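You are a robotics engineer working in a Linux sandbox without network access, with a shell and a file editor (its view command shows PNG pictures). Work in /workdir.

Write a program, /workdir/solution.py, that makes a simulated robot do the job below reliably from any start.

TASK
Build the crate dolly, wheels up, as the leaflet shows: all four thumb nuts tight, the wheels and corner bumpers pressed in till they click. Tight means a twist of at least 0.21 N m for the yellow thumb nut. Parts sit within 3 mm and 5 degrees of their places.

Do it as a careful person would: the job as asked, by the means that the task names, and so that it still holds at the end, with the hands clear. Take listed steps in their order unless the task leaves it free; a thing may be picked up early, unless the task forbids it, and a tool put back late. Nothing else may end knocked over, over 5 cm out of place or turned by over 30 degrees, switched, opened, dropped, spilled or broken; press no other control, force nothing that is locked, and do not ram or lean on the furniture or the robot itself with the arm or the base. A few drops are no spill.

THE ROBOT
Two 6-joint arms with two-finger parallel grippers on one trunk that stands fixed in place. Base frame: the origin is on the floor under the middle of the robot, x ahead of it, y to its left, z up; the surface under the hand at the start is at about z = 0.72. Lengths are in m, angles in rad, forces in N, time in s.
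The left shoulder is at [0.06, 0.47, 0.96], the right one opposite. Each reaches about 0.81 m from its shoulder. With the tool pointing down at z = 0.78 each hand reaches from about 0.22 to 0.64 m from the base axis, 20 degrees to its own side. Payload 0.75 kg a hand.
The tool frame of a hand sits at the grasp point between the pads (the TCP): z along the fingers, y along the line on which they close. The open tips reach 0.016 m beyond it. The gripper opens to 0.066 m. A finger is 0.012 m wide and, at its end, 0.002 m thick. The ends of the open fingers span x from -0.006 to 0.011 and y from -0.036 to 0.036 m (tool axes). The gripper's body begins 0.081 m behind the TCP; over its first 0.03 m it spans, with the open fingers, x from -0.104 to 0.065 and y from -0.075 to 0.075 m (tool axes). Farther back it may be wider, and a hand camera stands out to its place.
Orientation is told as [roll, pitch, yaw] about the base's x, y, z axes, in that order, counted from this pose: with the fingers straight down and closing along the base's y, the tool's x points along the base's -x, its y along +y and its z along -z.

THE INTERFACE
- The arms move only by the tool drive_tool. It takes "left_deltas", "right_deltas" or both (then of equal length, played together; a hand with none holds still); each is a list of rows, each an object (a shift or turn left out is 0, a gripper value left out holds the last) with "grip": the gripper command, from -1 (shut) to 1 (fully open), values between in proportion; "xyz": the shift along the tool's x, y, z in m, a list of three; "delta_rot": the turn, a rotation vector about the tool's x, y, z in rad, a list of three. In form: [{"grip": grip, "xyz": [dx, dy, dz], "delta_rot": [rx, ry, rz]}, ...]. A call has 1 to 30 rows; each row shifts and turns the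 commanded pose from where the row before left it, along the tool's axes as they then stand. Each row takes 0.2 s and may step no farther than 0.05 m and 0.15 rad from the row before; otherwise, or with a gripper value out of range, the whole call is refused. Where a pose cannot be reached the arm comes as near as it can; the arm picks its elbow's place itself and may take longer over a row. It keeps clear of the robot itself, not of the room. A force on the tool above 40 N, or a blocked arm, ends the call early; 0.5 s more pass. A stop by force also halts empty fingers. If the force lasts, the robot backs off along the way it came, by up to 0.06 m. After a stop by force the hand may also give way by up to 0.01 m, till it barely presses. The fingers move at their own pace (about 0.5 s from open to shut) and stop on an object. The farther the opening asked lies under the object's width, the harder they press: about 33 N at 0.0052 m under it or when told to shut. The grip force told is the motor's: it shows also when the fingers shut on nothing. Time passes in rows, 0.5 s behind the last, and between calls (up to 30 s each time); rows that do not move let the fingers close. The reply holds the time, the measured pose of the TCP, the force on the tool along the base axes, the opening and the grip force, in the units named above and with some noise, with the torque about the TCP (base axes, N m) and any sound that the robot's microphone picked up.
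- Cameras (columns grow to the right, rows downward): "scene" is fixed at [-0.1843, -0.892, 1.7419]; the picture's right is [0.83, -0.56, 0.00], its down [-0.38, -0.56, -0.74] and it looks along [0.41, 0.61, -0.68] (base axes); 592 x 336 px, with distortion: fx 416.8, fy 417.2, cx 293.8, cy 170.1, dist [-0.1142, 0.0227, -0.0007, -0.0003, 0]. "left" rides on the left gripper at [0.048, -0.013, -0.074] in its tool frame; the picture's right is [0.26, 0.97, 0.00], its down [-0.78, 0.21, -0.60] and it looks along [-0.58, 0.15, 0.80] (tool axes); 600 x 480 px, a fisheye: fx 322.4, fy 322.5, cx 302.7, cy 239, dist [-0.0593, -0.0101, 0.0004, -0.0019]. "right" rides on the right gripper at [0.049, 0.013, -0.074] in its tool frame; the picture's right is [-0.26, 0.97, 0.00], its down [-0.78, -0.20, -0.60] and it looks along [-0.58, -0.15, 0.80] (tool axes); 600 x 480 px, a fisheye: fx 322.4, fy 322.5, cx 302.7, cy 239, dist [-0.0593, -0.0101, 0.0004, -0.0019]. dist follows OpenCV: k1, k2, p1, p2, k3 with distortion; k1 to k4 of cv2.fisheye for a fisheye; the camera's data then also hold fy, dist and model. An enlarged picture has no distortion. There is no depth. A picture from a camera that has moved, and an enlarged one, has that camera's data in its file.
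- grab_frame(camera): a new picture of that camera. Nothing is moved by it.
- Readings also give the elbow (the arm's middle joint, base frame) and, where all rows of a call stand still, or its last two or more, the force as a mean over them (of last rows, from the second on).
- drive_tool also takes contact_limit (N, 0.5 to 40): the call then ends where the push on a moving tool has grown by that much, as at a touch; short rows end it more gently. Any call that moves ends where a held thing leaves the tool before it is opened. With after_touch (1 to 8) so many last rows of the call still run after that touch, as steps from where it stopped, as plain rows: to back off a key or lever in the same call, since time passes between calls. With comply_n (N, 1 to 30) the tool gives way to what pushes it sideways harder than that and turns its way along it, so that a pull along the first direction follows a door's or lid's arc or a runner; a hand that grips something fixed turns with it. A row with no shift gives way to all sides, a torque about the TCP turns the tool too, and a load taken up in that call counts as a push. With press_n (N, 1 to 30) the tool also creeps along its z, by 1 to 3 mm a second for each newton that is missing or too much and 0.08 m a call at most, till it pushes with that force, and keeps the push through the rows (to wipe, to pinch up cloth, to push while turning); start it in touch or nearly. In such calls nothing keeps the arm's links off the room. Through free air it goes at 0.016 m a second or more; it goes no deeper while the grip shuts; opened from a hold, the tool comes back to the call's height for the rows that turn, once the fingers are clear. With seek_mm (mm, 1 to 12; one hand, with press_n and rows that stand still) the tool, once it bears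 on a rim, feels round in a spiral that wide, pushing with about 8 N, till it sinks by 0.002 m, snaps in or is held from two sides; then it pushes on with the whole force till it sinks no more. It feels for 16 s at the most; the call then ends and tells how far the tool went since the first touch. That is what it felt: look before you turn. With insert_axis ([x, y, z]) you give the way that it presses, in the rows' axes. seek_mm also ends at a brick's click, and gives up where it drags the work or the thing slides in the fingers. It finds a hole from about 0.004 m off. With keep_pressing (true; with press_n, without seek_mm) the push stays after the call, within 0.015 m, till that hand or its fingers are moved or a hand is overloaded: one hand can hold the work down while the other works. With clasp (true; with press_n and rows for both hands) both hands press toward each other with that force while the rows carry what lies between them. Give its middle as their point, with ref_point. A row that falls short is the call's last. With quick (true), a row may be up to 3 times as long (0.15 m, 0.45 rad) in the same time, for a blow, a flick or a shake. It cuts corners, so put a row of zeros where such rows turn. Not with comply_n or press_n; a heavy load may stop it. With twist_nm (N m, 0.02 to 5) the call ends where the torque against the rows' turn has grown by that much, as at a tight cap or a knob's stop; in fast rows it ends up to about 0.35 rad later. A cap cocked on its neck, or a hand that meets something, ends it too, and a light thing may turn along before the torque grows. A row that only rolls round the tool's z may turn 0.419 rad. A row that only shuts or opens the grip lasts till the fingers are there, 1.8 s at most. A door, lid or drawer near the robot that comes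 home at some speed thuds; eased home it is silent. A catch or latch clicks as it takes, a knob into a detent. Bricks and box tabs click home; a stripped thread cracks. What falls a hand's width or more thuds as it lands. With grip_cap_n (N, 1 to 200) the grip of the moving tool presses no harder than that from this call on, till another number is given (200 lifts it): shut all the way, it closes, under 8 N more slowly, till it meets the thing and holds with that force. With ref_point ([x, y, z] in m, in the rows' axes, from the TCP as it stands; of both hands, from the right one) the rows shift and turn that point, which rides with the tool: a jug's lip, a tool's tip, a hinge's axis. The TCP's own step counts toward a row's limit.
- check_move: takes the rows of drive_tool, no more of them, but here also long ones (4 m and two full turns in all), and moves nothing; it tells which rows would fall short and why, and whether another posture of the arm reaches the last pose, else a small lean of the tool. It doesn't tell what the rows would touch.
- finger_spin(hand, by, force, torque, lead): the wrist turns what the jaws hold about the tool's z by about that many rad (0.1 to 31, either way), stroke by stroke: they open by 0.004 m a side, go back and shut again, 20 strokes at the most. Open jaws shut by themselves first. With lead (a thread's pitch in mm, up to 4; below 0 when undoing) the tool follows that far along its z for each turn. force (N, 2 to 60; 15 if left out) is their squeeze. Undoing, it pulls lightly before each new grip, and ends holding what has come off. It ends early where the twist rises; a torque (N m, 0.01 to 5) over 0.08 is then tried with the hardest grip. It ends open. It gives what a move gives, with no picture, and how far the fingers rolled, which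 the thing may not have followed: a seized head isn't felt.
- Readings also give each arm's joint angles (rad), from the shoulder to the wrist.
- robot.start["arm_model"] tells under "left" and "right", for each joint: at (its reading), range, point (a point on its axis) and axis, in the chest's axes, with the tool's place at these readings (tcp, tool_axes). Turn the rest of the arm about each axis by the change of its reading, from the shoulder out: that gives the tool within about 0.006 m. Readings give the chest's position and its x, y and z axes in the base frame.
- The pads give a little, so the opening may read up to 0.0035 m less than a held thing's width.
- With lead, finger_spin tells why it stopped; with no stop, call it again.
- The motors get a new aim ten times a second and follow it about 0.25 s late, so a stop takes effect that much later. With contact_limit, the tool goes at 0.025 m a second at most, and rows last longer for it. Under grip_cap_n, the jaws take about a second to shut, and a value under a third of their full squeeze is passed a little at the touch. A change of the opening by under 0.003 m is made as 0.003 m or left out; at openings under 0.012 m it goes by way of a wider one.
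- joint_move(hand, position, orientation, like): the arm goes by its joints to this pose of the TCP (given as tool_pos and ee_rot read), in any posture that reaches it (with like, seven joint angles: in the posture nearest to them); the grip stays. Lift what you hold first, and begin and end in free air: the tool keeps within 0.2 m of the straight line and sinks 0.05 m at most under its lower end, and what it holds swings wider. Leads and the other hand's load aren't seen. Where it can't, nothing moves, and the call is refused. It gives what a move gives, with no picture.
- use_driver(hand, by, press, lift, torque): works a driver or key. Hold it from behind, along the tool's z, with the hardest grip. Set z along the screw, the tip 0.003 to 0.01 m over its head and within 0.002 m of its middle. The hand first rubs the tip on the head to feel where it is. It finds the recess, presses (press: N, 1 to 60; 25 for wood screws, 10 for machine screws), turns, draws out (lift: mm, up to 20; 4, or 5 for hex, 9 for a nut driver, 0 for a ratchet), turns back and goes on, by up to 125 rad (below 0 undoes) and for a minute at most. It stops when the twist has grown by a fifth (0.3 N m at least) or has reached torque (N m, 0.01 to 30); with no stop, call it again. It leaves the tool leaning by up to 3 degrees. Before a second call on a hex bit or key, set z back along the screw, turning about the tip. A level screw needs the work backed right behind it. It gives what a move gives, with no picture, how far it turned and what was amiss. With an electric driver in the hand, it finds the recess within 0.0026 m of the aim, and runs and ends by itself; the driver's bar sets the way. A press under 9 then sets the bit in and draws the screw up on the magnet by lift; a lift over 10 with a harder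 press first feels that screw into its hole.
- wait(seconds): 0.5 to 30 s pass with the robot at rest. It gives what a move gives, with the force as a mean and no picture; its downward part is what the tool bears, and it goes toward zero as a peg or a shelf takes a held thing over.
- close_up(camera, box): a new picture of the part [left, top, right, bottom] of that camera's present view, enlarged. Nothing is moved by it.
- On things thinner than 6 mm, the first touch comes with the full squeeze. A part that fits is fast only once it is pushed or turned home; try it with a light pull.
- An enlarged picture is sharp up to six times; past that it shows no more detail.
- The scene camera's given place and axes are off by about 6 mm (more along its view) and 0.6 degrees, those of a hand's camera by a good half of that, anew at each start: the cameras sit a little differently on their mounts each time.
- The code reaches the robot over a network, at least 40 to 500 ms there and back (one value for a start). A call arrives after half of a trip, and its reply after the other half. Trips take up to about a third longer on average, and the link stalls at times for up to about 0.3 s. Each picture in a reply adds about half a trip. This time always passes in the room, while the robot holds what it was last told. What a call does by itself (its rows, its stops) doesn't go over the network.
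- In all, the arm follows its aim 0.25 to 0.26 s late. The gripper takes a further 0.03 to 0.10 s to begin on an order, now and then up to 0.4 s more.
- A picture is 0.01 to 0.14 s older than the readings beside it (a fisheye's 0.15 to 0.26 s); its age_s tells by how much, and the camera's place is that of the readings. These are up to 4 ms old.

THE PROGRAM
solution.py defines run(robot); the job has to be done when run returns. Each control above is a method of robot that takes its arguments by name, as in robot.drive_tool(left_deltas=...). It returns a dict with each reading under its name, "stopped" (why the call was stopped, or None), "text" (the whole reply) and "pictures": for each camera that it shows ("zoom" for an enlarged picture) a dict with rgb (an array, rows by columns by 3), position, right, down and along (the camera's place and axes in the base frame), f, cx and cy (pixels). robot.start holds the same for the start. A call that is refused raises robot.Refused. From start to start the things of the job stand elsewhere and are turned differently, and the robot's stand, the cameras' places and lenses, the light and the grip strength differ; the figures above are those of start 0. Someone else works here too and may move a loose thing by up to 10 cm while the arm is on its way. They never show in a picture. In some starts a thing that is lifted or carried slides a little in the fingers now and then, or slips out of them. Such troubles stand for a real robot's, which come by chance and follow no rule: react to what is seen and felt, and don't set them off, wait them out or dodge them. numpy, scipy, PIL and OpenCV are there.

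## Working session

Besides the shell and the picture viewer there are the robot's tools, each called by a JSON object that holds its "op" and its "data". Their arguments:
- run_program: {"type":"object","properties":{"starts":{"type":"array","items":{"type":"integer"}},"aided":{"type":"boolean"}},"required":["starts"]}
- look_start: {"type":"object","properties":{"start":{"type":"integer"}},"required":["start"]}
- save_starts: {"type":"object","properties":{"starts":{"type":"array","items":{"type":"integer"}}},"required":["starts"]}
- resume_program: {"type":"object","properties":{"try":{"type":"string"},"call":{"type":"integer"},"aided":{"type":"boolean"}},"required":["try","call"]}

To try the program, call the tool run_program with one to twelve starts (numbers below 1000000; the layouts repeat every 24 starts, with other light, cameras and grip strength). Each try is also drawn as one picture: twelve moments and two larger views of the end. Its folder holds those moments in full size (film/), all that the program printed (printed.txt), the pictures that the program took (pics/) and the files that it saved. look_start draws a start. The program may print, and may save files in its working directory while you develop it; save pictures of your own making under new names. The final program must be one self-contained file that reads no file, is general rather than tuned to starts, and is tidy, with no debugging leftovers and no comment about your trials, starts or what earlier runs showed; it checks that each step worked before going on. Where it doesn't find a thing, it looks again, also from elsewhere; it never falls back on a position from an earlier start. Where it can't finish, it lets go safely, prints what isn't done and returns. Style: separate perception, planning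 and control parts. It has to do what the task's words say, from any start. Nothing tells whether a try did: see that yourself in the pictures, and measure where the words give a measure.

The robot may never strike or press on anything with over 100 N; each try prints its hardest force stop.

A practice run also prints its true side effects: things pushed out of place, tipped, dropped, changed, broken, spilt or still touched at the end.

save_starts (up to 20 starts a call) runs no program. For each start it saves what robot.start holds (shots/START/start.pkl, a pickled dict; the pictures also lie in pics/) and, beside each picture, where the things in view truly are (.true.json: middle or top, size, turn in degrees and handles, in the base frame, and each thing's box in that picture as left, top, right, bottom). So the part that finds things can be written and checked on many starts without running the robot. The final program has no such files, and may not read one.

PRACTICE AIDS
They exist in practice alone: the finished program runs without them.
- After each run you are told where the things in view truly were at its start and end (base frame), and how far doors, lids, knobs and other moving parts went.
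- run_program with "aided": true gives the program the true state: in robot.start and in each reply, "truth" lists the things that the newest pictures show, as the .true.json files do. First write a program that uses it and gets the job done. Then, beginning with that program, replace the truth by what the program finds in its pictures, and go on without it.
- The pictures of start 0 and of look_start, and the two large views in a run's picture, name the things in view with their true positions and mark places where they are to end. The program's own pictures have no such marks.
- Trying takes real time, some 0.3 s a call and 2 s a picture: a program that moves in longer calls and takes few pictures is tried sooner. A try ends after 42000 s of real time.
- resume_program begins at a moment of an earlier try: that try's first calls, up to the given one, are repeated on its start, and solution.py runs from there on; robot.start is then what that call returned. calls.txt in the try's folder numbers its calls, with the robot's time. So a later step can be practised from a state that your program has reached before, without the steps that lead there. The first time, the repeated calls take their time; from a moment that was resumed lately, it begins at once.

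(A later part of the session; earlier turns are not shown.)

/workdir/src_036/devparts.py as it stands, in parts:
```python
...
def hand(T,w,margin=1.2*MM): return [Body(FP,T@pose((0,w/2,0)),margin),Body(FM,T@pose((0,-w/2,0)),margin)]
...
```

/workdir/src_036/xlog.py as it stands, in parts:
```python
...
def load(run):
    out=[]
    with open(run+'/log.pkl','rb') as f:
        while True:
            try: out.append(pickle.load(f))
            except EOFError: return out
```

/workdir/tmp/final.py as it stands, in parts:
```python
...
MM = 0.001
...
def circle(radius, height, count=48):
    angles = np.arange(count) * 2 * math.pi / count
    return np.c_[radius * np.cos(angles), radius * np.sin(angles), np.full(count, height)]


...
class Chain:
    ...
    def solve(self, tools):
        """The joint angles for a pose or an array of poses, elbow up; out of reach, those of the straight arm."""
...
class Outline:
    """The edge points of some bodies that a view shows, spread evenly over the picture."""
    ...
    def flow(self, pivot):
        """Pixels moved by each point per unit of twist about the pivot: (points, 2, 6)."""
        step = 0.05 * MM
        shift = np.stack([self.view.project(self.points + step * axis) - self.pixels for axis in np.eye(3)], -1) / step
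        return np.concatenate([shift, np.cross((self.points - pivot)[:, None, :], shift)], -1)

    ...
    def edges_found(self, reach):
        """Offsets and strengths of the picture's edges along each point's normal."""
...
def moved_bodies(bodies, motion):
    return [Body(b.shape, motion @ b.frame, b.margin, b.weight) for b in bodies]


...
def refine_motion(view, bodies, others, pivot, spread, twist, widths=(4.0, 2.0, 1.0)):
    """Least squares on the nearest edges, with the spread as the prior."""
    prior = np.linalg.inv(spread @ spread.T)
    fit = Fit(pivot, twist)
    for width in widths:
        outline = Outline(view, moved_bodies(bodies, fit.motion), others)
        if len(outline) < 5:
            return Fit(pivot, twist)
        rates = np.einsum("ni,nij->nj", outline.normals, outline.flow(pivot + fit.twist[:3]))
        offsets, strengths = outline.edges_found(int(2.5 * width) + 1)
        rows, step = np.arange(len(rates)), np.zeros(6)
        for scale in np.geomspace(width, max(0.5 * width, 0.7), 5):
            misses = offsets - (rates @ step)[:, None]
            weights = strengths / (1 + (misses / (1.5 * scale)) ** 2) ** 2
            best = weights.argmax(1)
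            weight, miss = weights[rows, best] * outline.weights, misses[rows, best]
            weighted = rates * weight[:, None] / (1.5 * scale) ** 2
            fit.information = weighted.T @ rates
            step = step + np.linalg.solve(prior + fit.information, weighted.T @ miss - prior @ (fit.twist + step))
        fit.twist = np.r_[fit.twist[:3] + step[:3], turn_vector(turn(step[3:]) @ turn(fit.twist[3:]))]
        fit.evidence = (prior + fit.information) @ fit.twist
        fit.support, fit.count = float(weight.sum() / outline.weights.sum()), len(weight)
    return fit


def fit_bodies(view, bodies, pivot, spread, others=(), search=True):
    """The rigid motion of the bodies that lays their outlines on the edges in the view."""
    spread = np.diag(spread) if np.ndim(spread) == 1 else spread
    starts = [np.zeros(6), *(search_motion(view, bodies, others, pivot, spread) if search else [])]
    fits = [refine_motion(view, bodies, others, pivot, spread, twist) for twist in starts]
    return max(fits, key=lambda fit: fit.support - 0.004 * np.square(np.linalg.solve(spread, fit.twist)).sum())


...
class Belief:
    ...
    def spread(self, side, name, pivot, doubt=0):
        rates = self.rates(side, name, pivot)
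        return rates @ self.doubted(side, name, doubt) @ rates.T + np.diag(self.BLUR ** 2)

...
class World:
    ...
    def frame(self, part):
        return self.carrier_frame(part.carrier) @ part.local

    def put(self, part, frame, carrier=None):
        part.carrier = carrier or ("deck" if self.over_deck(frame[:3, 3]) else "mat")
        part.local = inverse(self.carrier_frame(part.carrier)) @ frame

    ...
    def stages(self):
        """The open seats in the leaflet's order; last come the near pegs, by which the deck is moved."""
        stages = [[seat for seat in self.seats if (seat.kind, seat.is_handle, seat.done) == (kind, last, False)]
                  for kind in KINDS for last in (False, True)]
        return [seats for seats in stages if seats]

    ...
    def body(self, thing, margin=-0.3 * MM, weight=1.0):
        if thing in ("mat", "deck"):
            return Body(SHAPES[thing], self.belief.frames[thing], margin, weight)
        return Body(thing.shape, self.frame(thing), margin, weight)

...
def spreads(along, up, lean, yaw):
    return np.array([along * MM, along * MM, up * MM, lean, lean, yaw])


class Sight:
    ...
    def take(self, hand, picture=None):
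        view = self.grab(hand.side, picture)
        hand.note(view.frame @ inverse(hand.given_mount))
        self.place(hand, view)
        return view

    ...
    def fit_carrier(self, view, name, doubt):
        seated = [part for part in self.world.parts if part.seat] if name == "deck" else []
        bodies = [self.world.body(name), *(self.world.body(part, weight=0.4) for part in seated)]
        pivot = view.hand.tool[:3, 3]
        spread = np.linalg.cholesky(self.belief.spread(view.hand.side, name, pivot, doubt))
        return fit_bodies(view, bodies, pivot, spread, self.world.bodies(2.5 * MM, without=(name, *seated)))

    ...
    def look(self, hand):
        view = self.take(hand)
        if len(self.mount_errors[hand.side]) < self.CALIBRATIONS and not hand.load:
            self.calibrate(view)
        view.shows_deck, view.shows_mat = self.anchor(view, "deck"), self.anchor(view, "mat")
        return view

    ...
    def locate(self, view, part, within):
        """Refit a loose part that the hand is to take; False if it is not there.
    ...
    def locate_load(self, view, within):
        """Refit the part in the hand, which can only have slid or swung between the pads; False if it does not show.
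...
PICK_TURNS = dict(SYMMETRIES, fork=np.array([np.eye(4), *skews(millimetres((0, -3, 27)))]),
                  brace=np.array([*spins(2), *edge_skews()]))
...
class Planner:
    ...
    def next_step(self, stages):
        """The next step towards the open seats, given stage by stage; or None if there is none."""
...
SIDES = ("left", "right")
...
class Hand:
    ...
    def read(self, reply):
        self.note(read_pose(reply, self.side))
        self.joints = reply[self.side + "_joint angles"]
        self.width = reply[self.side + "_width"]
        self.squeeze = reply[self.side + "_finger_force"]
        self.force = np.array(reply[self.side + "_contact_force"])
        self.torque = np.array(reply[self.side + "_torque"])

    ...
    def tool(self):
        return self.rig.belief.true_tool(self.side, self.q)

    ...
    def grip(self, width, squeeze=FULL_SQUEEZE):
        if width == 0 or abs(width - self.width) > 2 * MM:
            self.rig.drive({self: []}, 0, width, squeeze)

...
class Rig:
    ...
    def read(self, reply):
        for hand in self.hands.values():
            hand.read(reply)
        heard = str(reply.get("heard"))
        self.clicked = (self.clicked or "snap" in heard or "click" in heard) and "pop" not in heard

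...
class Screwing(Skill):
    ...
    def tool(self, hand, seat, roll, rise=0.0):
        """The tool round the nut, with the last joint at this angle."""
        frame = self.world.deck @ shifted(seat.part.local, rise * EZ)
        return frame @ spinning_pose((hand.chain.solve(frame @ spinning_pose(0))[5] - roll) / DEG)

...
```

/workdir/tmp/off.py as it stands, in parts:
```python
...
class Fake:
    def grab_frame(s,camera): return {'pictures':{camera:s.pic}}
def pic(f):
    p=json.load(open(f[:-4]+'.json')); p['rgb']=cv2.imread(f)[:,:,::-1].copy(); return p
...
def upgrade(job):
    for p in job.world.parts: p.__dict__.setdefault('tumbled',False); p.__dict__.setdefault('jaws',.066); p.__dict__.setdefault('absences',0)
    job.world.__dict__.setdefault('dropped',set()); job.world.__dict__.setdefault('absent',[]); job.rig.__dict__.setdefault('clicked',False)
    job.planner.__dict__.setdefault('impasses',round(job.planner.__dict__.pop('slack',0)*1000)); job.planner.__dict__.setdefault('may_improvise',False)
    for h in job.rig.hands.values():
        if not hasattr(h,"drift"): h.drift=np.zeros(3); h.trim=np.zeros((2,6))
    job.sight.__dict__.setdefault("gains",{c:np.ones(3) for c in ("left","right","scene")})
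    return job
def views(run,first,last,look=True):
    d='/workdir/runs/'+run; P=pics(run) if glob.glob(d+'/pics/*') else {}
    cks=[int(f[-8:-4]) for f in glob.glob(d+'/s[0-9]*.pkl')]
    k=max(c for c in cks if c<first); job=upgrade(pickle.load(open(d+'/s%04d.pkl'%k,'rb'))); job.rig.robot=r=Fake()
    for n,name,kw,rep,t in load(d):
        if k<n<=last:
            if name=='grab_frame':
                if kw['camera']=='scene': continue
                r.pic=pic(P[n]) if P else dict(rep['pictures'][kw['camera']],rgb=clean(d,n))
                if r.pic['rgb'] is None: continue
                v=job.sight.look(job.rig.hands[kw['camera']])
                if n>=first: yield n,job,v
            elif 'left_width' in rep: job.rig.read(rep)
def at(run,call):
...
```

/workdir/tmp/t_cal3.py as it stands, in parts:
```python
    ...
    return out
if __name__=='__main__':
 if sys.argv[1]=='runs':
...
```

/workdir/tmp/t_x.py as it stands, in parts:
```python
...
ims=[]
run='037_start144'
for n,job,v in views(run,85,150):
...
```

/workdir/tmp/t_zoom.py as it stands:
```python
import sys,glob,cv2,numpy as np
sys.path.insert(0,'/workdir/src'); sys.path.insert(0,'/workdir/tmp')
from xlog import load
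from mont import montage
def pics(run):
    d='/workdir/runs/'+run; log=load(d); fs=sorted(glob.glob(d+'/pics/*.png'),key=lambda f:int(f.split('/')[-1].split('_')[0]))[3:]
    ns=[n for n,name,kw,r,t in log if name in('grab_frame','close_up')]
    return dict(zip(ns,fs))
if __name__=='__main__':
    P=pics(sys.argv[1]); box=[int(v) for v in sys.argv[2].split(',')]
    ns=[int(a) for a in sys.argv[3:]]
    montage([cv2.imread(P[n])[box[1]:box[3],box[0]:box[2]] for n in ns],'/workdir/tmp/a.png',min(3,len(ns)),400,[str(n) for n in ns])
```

View /workdir/tmp/a.png

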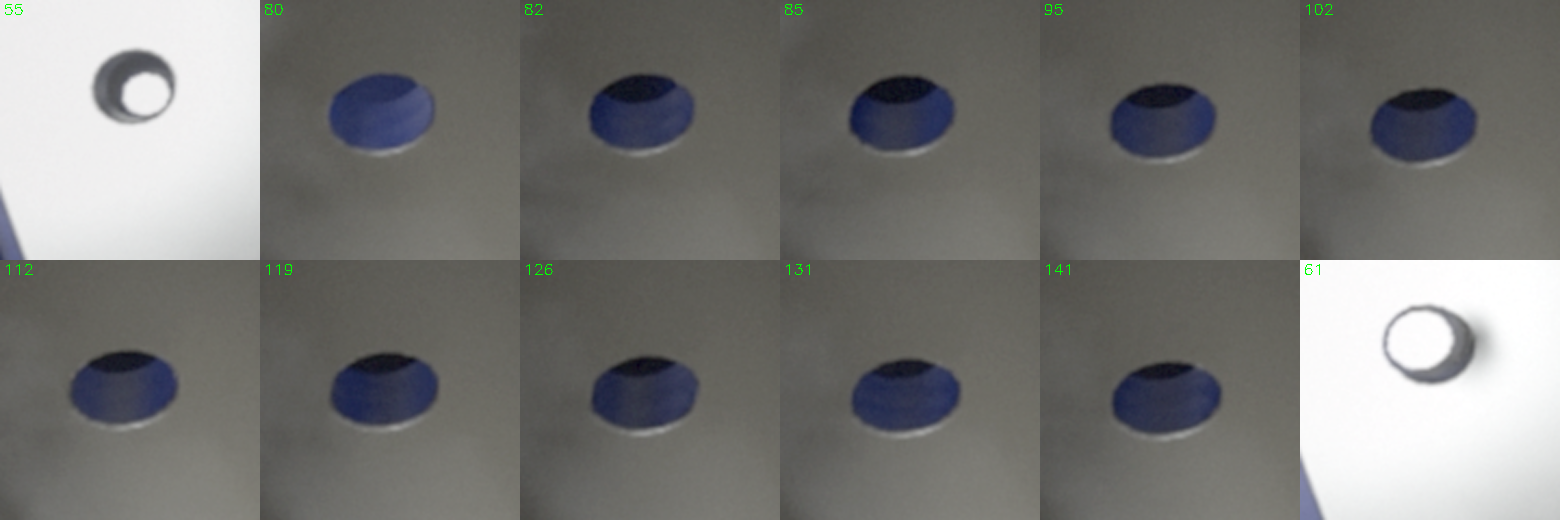

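```bash
cd /workdir/tmp; cat > t_y.py <<'E'
from off import *
def held_views(run,first,last):
    """replay with the brace in the hand"""
    d='/workdir/runs/'+run; P=pics(run)
    job=upgrade(pickle.load(open(d+'/s%04d.pkl'%first,'rb'))); job.rig.robot=r=Fake()
    step=job.planner.next_step(job.world.stages()); h,part=step.hand,step.part
    for n,name,kw,rep,t in load(d):
        if first<n<=last:
            if name=='grab_frame':
                r.pic=pic(P[n])
                if h.load:
                    v=job.sight.take(h); yield n,job,v
                v=job.sight.look(h)
                if h.load: job.sight.locate_load(v,1.5)
                else: job.sight.locate(v,part,3)
            elif 'left_width' in rep:
                job.rig.read(rep)
                if not h.load and h.squeeze>20:
                    job.world.put(part,job.world.frame(part)@PICK_TURNS['brace'][step.turn],h.side); h.load=part; part.width=step.grip.width
if __name__=='__main__':
  ims=[]
  for n,job,v in held_views('037_start144',64,87):
    fit=job.sight.fit_carrier(v,'deck',3);W=job.world
    seated=[p for p in W.parts if p.seat]
    bodies=[W.body('deck'),*(W.body(p,weight=.4) for p in seated)];others=W.bodies(2.5*MM,without=('deck',*seated))
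    C=np.linalg.inv(fit.information)
    print(n,fit.twist*1000,'data only',C@fit.evidence*1000,'sd',np.sqrt(np.diag(C))*1000,'prior',np.sqrt(np.diag(job.rig.belief.spread('right','deck',fit.pivot)))*1000)
    o=Outline(v,bodies,others); rates=np.einsum('ni,nij->nj',o.normals,o.flow(fit.pivot))[:,1]*MM
    im=np.uint8(255*(cv2.resize(v.rgb[:,:,::-1],None,fx=8,fy=8,interpolation=cv2.INTER_CUBIC)/255.)**.6)
    for p,rt,w in zip(o.pixels,rates,o.weights):
        cv2.circle(im,(int(p[0]*8+4),int(p[1]*8+4)),3,(0,0,255) if abs(rt)>.05 else (0,255,0),-1)
        if abs(rt)>.05 and n==82: print('   ',p,'%.2f'%rt,w)
    ims.append(np.hstack([im[8*245:8*305,8*275:8*335],im[8*160:8*220,8*505:8*565],im[8*130:8*190,8*540:8*600]]))
  cv2.imwrite('a.png',np.vstack(ims[:2]))
E
python3 t_y.py
```

```text
80 [-0.5  3.3 -3.1 -5.9  1.8 -3.4] data only [-0.3  3.8 -2.7 -8.6  1.  -1.9] sd [0.3 0.8 0.7 3.5 3.  3.1] prior [1.1 1.2 1.4 4.7 4.5 3.6]
82 [ 0.2  1.6  0.9 -4.1 -3.8  4.9] data only [ 0.2  2.3  0.9 -4.9 -3.3  4.4] sd [0.2 1.2 0.1 1.7 1.7 1.3] prior [0.7 0.8 0.9 2.8 3.2 3.1]
    [519.8 180.8] -0.56 1.2000000000000002
    [523.  181.5] -0.71 2.0
    [380. 257.] 0.28 1.0
    [384.4 256.1] 0.28 1.0
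    [292.1 271.1] 0.16 1.0
    [298.2 276.3] -0.21 2.0
    [298.9 281. ] -0.06 2.0
    [304.3 282.4] 0.24 2.0
85 [-0.3  0.1 -0.2 -1.2  0.2  0.2] data only [-0.2  0.6 -0.2 -1.7  0.5 -0.2] sd [0.2 2.8 0.1 2.5 2.2 2. ] prior [0.5 0.7 0.6 1.8 2.  1.8]
87 [-0.2  0.5 -0.1 -1.9  0.6  0.7] data only [-0.2  1.2 -0.1 -2.6  1.   0.2] sd [0.2 1.7 0.1 1.8 1.6 1.5] prior [0.5 0.7 0.6 1.8 2.1 1.9]
```

View /workdir/tmp/a.png

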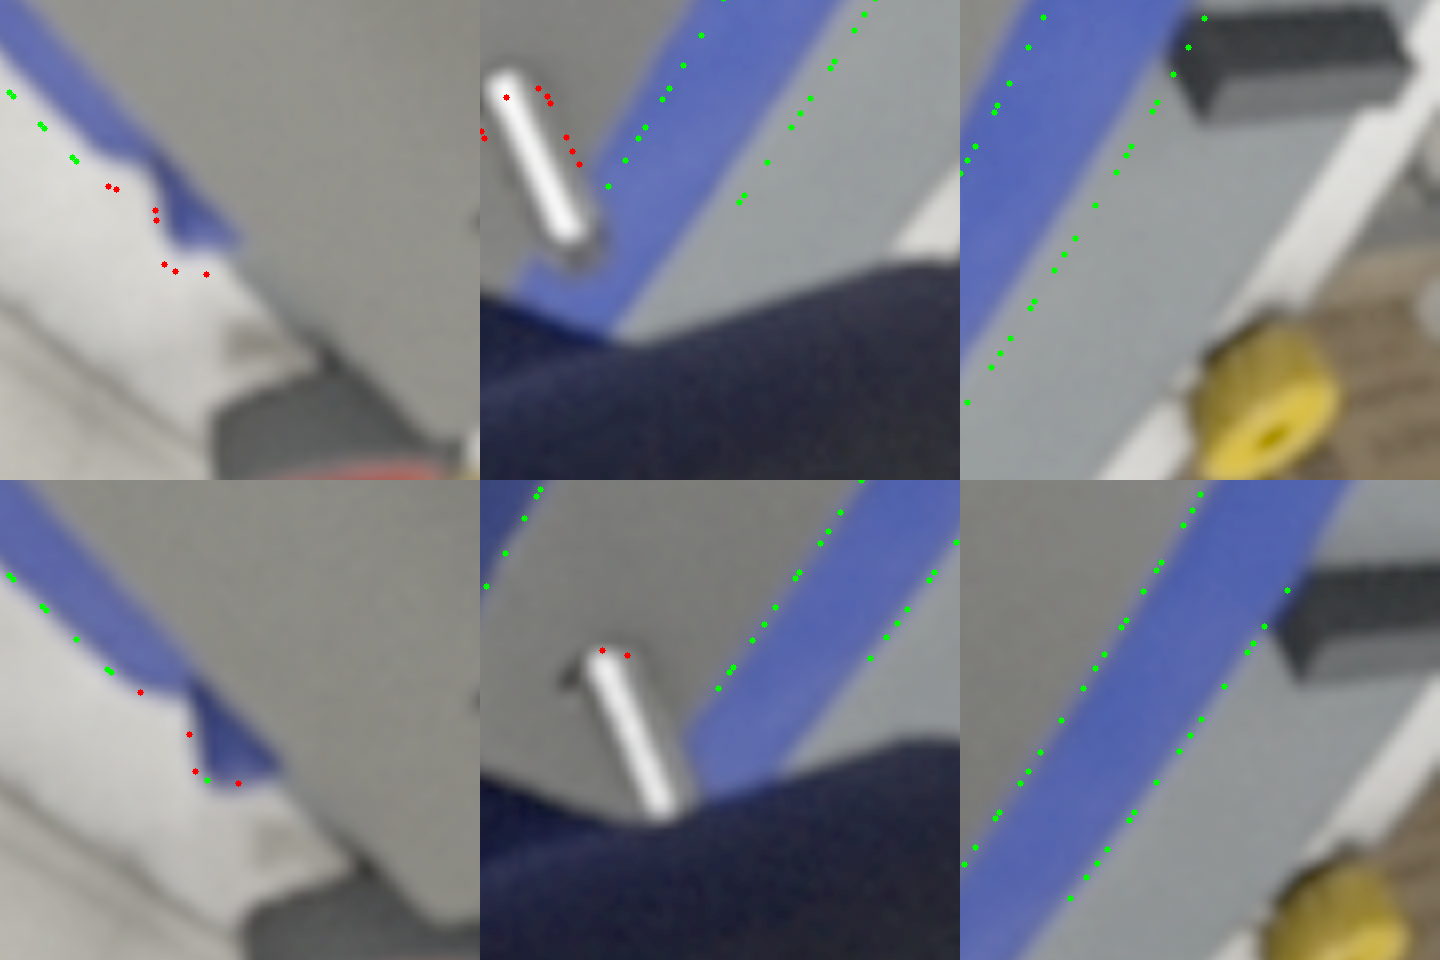

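```bash
cd /workdir/tmp; cat > t_lens.py <<'E'
from off import *
def fitlens(run,side,V):
    # Gauss-Newton on lens parameters with the poses marginalised
    H=np.zeros((5,5));g=np.zeros(5);per=[]
    for v,bodies,others,pivot in V:
        fit=fit_bodies(v,bodies,pivot,spreads(3,3,.02,.02),others,False)
        o=Outline(v,moved_bodies(bodies,fit.motion),others)
        if len(o)<350: continue
        R=np.einsum('ni,nij->nj',o.normals,o.flow(pivot));d=o.pixels-v.centre;r2=(d**2).sum(1)/322**2
        rad=(o.normals*d).sum(1)
        L=np.stack([rad,rad*r2,o.normals[:,0]*100,o.normals[:,1]*100,o.normals[:,1]*d[:,1]],1)
        A=np.hstack([R,L]);off,st=o.edges_found(3);x=np.zeros(11)
        P=np.diag(np.r_[1/spreads(5,5,.03,.03)**2,1/np.array([.01,.01,.03,.03,.003])**2])
        for sc in(1.5,1,.8,.7,.7):
            m=off-(A@x)[:,None];w=st/(1+(m/(1.5*sc))**2)**2;b=w.argmax(1);i=np.arange(len(b));W=w[i,b]*o.weights
            N=A.T@(A*W[:,None]);y=A.T@(W*off[i,b]);x=np.linalg.solve(N+P,y)
        K=N[6:,:6]@np.linalg.inv(N[:6,:6]+P[:6,:6]);H+=N[6:,6:]-K@N[:6,6:];g+=y[6:]-K@y[:6];per.append(x[6])
    C=np.linalg.inv(H+P[6:,6:]);print(run[-3:],side[0],len(per),'f%% k%% cx cy asp%%',np.array2string(C@g*100,precision=2),'sd',np.array2string(np.sqrt(np.diag(C))*100,precision=2),flush=True)
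for s in sys.argv[1:]:
    run='037_start'+s.split(':')[0];V={k:[] for k in SIDES}
    d='/workdir/runs/'+run;P=pics(run);log=load(d)
    cks=sorted(int(f[-8:-4]) for f in glob.glob(d+'/s[0-9]*.pkl'))
    job=pickle.load(open(d+'/s%04d.pkl'%cks[0],'rb'));job.rig.robot=r=Fake()
    def add(job,v,side):
        W=job.world;seated=[p for p in W.parts if p.seat]
        V[side].append((v,[W.body('deck'),*(W.body(p,weight=.4) for p in seated)]+([W.body('mat')] if not seated else []),W.bodies(2.5*MM,without=('deck',*seated)),v.hand.tool[:3,3]))
    for n,name,kw,rep,t in log:
        if name=='grab_frame' and n<=cks[0]:
            r.pic=pic(P[n]);add(job,job.sight.look(job.rig.hands[kw['camera']]),kw['camera'])
    for n,name,kw,rep,t in log:
        if name=='grab_frame' and n in cks[1:] and kw['camera']!='scene':
            job=pickle.load(open(d+'/s%04d.pkl'%n,'rb'));job.rig.robot=r
            r.pic=pic(P[n]);add(job,job.sight.look(job.rig.hands[kw['camera']]),kw['camera'])
    for k in SIDES: fitlens(run,k,V[k])
E
(python3 t_lens.py 144 154 155 156 > l1.txt &); python3 t_lens.py 157 158 159 160; sleep 5; cat l1.txt
```

```text
157 l 11 f%% k%% cx cy asp%% [-0.16  0.22  0.33 -0.29  0.06] sd [0.15 0.13 0.43 0.39 0.07]
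157 r 16 f%% k%% cx cy asp%% [-0.01 -0.05 -0.09  0.62 -0.13] sd [0.14 0.12 0.37 0.33 0.05]
158 l 15 f%% k%% cx cy asp%% [-0.4   0.26 -0.21 -0.95 -0.04] sd [0.13 0.12 0.38 0.36 0.06]
158 r 17 f%% k%% cx cy asp%% [-0.06 -0.05  1.49 -0.58 -0.04] sd [0.14 0.12 0.41 0.35 0.06]
159 l 14 f%% k%% cx cy asp%% [-0.19  0.21  0.86 -0.38 -0.14] sd [0.16 0.13 0.37 0.32 0.05]
159 r 16 f%% k%% cx cy asp%% [ 0.23 -0.32 -0.2  -1.15 -0.03] sd [0.14 0.12 0.42 0.36 0.05]
160 l 13 f%% k%% cx cy asp%% [-0.2   0.16 -1.08 -1.18  0.06] sd [0.15 0.13 0.39 0.38 0.06]
160 r 12 f%% k%% cx cy asp%% [-0.59  0.42  1.85  0.29 -0.  ] sd [0.14 0.12 0.41 0.4  0.06]
144 l 4 f%% k%% cx cy asp%% [-0.06  0.02 -0.92 -0.01  0.09] sd [0.37 0.29 0.83 0.71 0.14]
144 r 10 f%% k%% cx cy asp%% [ 0.34 -0.32  0.2  -1.23  0.12] sd [0.25 0.21 0.63 0.59 0.08]
154 l 10 f%% k%% cx cy asp%% [-0.29  0.22  1.71 -1.06 -0.25] sd [0.17 0.15 0.47 0.49 0.08]
154 r 18 f%% k%% cx cy asp%% [-0.12  0.03 -0.69 -0.23 -0.06] sd [0.12 0.1  0.33 0.27 0.04]
155 l 11 f%% k%% cx cy asp%% [ 0.12 -0.2  -0.2  -0.36  0.07] sd [0.15 0.13 0.39 0.38 0.06]
155 r 14 f%% k%% cx cy asp%% [-0.55  0.33 -0.35 -1.4  -0.13] sd [0.14 0.12 0.39 0.35 0.05]
156 l 13 f%% k%% cx cy asp%% [-0.09  0.14 -0.19 -1.11  0.12] sd [0.17 0.16 0.46 0.45 0.07]
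156 r 16 f%% k%% cx cy asp%% [-0.3   0.13  2.11 -0.86 -0.05] sd [0.15 0.12 0.39 0.36 0.05]
```

```bash
cd /workdir; ls; ls src tmp runs | head -150; wc -l src/*.py
```

```text
build.py
pics
runs
shots
solution.py
src
src_018
src_020
src_021
src_022
src_022b
src_023
src_024
src_025
src_027
src_034
src_035
src_036
src_old
start0
tmp
runs:
002_start1
004_start0
005_start0
006_start0
007_start0
008_start0
009_start0
009_start10
009_start22
009_start5
010_start0
010_start1
010_start2
010_start3
011_start0
011_start2
011_start20
011_start9
012_start0
012_start11
012_start2
012_start9
013_start0
014_start0
015_start0
016_start0
016_start14
016_start19
017_start24
017_start25
017_start26
017_start27
017_start28
017_start29
017_start30
017_start31
017_start32
017_start33
017_start34
017_start35
018_start0
018_start1
018_start3
019_start0
020_start12
020_start13
020_start14
020_start15
020_start16
020_start17
020_start18
020_start19
020_start20
020_start21
020_start22
020_start23
021_start48
021_start49
021_start50
021_start51
021_start52
021_start53
021_start54
021_start55
021_start56
021_start57
021_start58
021_start59
022_start60
022_start61
022_start62
022_start63
022_start64
022_start65
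022_start66
022_start67
022_start68
022_start69
022_start70
022_start71
023_start72
023_start73
023_start74
023_start75
023_start76
023_start77
023_start78
023_start79
023_start80
023_start81
023_start82
023_start83
024_start84
024_start85
024_start86
024_start87
024_start88
024_start89
024_start90
024_start91
024_start92
024_start93
024_start94
024_start95
025_start100
025_start101
025_start102
025_start103
025_start104
025_start105
025_start106
025_start107
025_start96
025_start97
025_start98
025_start99
026_start108
026_start109
026_start110
026_start111
026_start112
026_start113
026_start114
026_start115
026_start116
026_start117
026_start118
026_start119
033_start112
033_start115
033_start120
033_start121
033_start122
033_start123
033_start124
033_start125
033_start126
033_start127
033_start128
033_start129
034_start130
034_start131
034_start132
034_start133
034_start134
034_start135
034_start136
034_start137
034_start138
    23 src/dev.py
    34 src/devarm.py
    62 src/devfit.py
    27 src/devlog.py
    68 src/devparts.py
    65 src/devtail.py
   106 src/devx.py
    98 src/p0_base.py
   224 src/p10_job.py
   138 src/p1_shape.py
   199 src/p1b_kit.py
    82 src/p2_kin.py
   309 src/p3_view.py
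   120 src/p4_belief.py
   162 src/p4b_world.py
   231 src/p5_hand.py
   493 src/p6_sight.py
   179 src/p7_room.py
   545 src/p8_plan.py
   585 src/p9_work.py
    31 src/replay.py
    21 src/xlog.py
  3802 total
```

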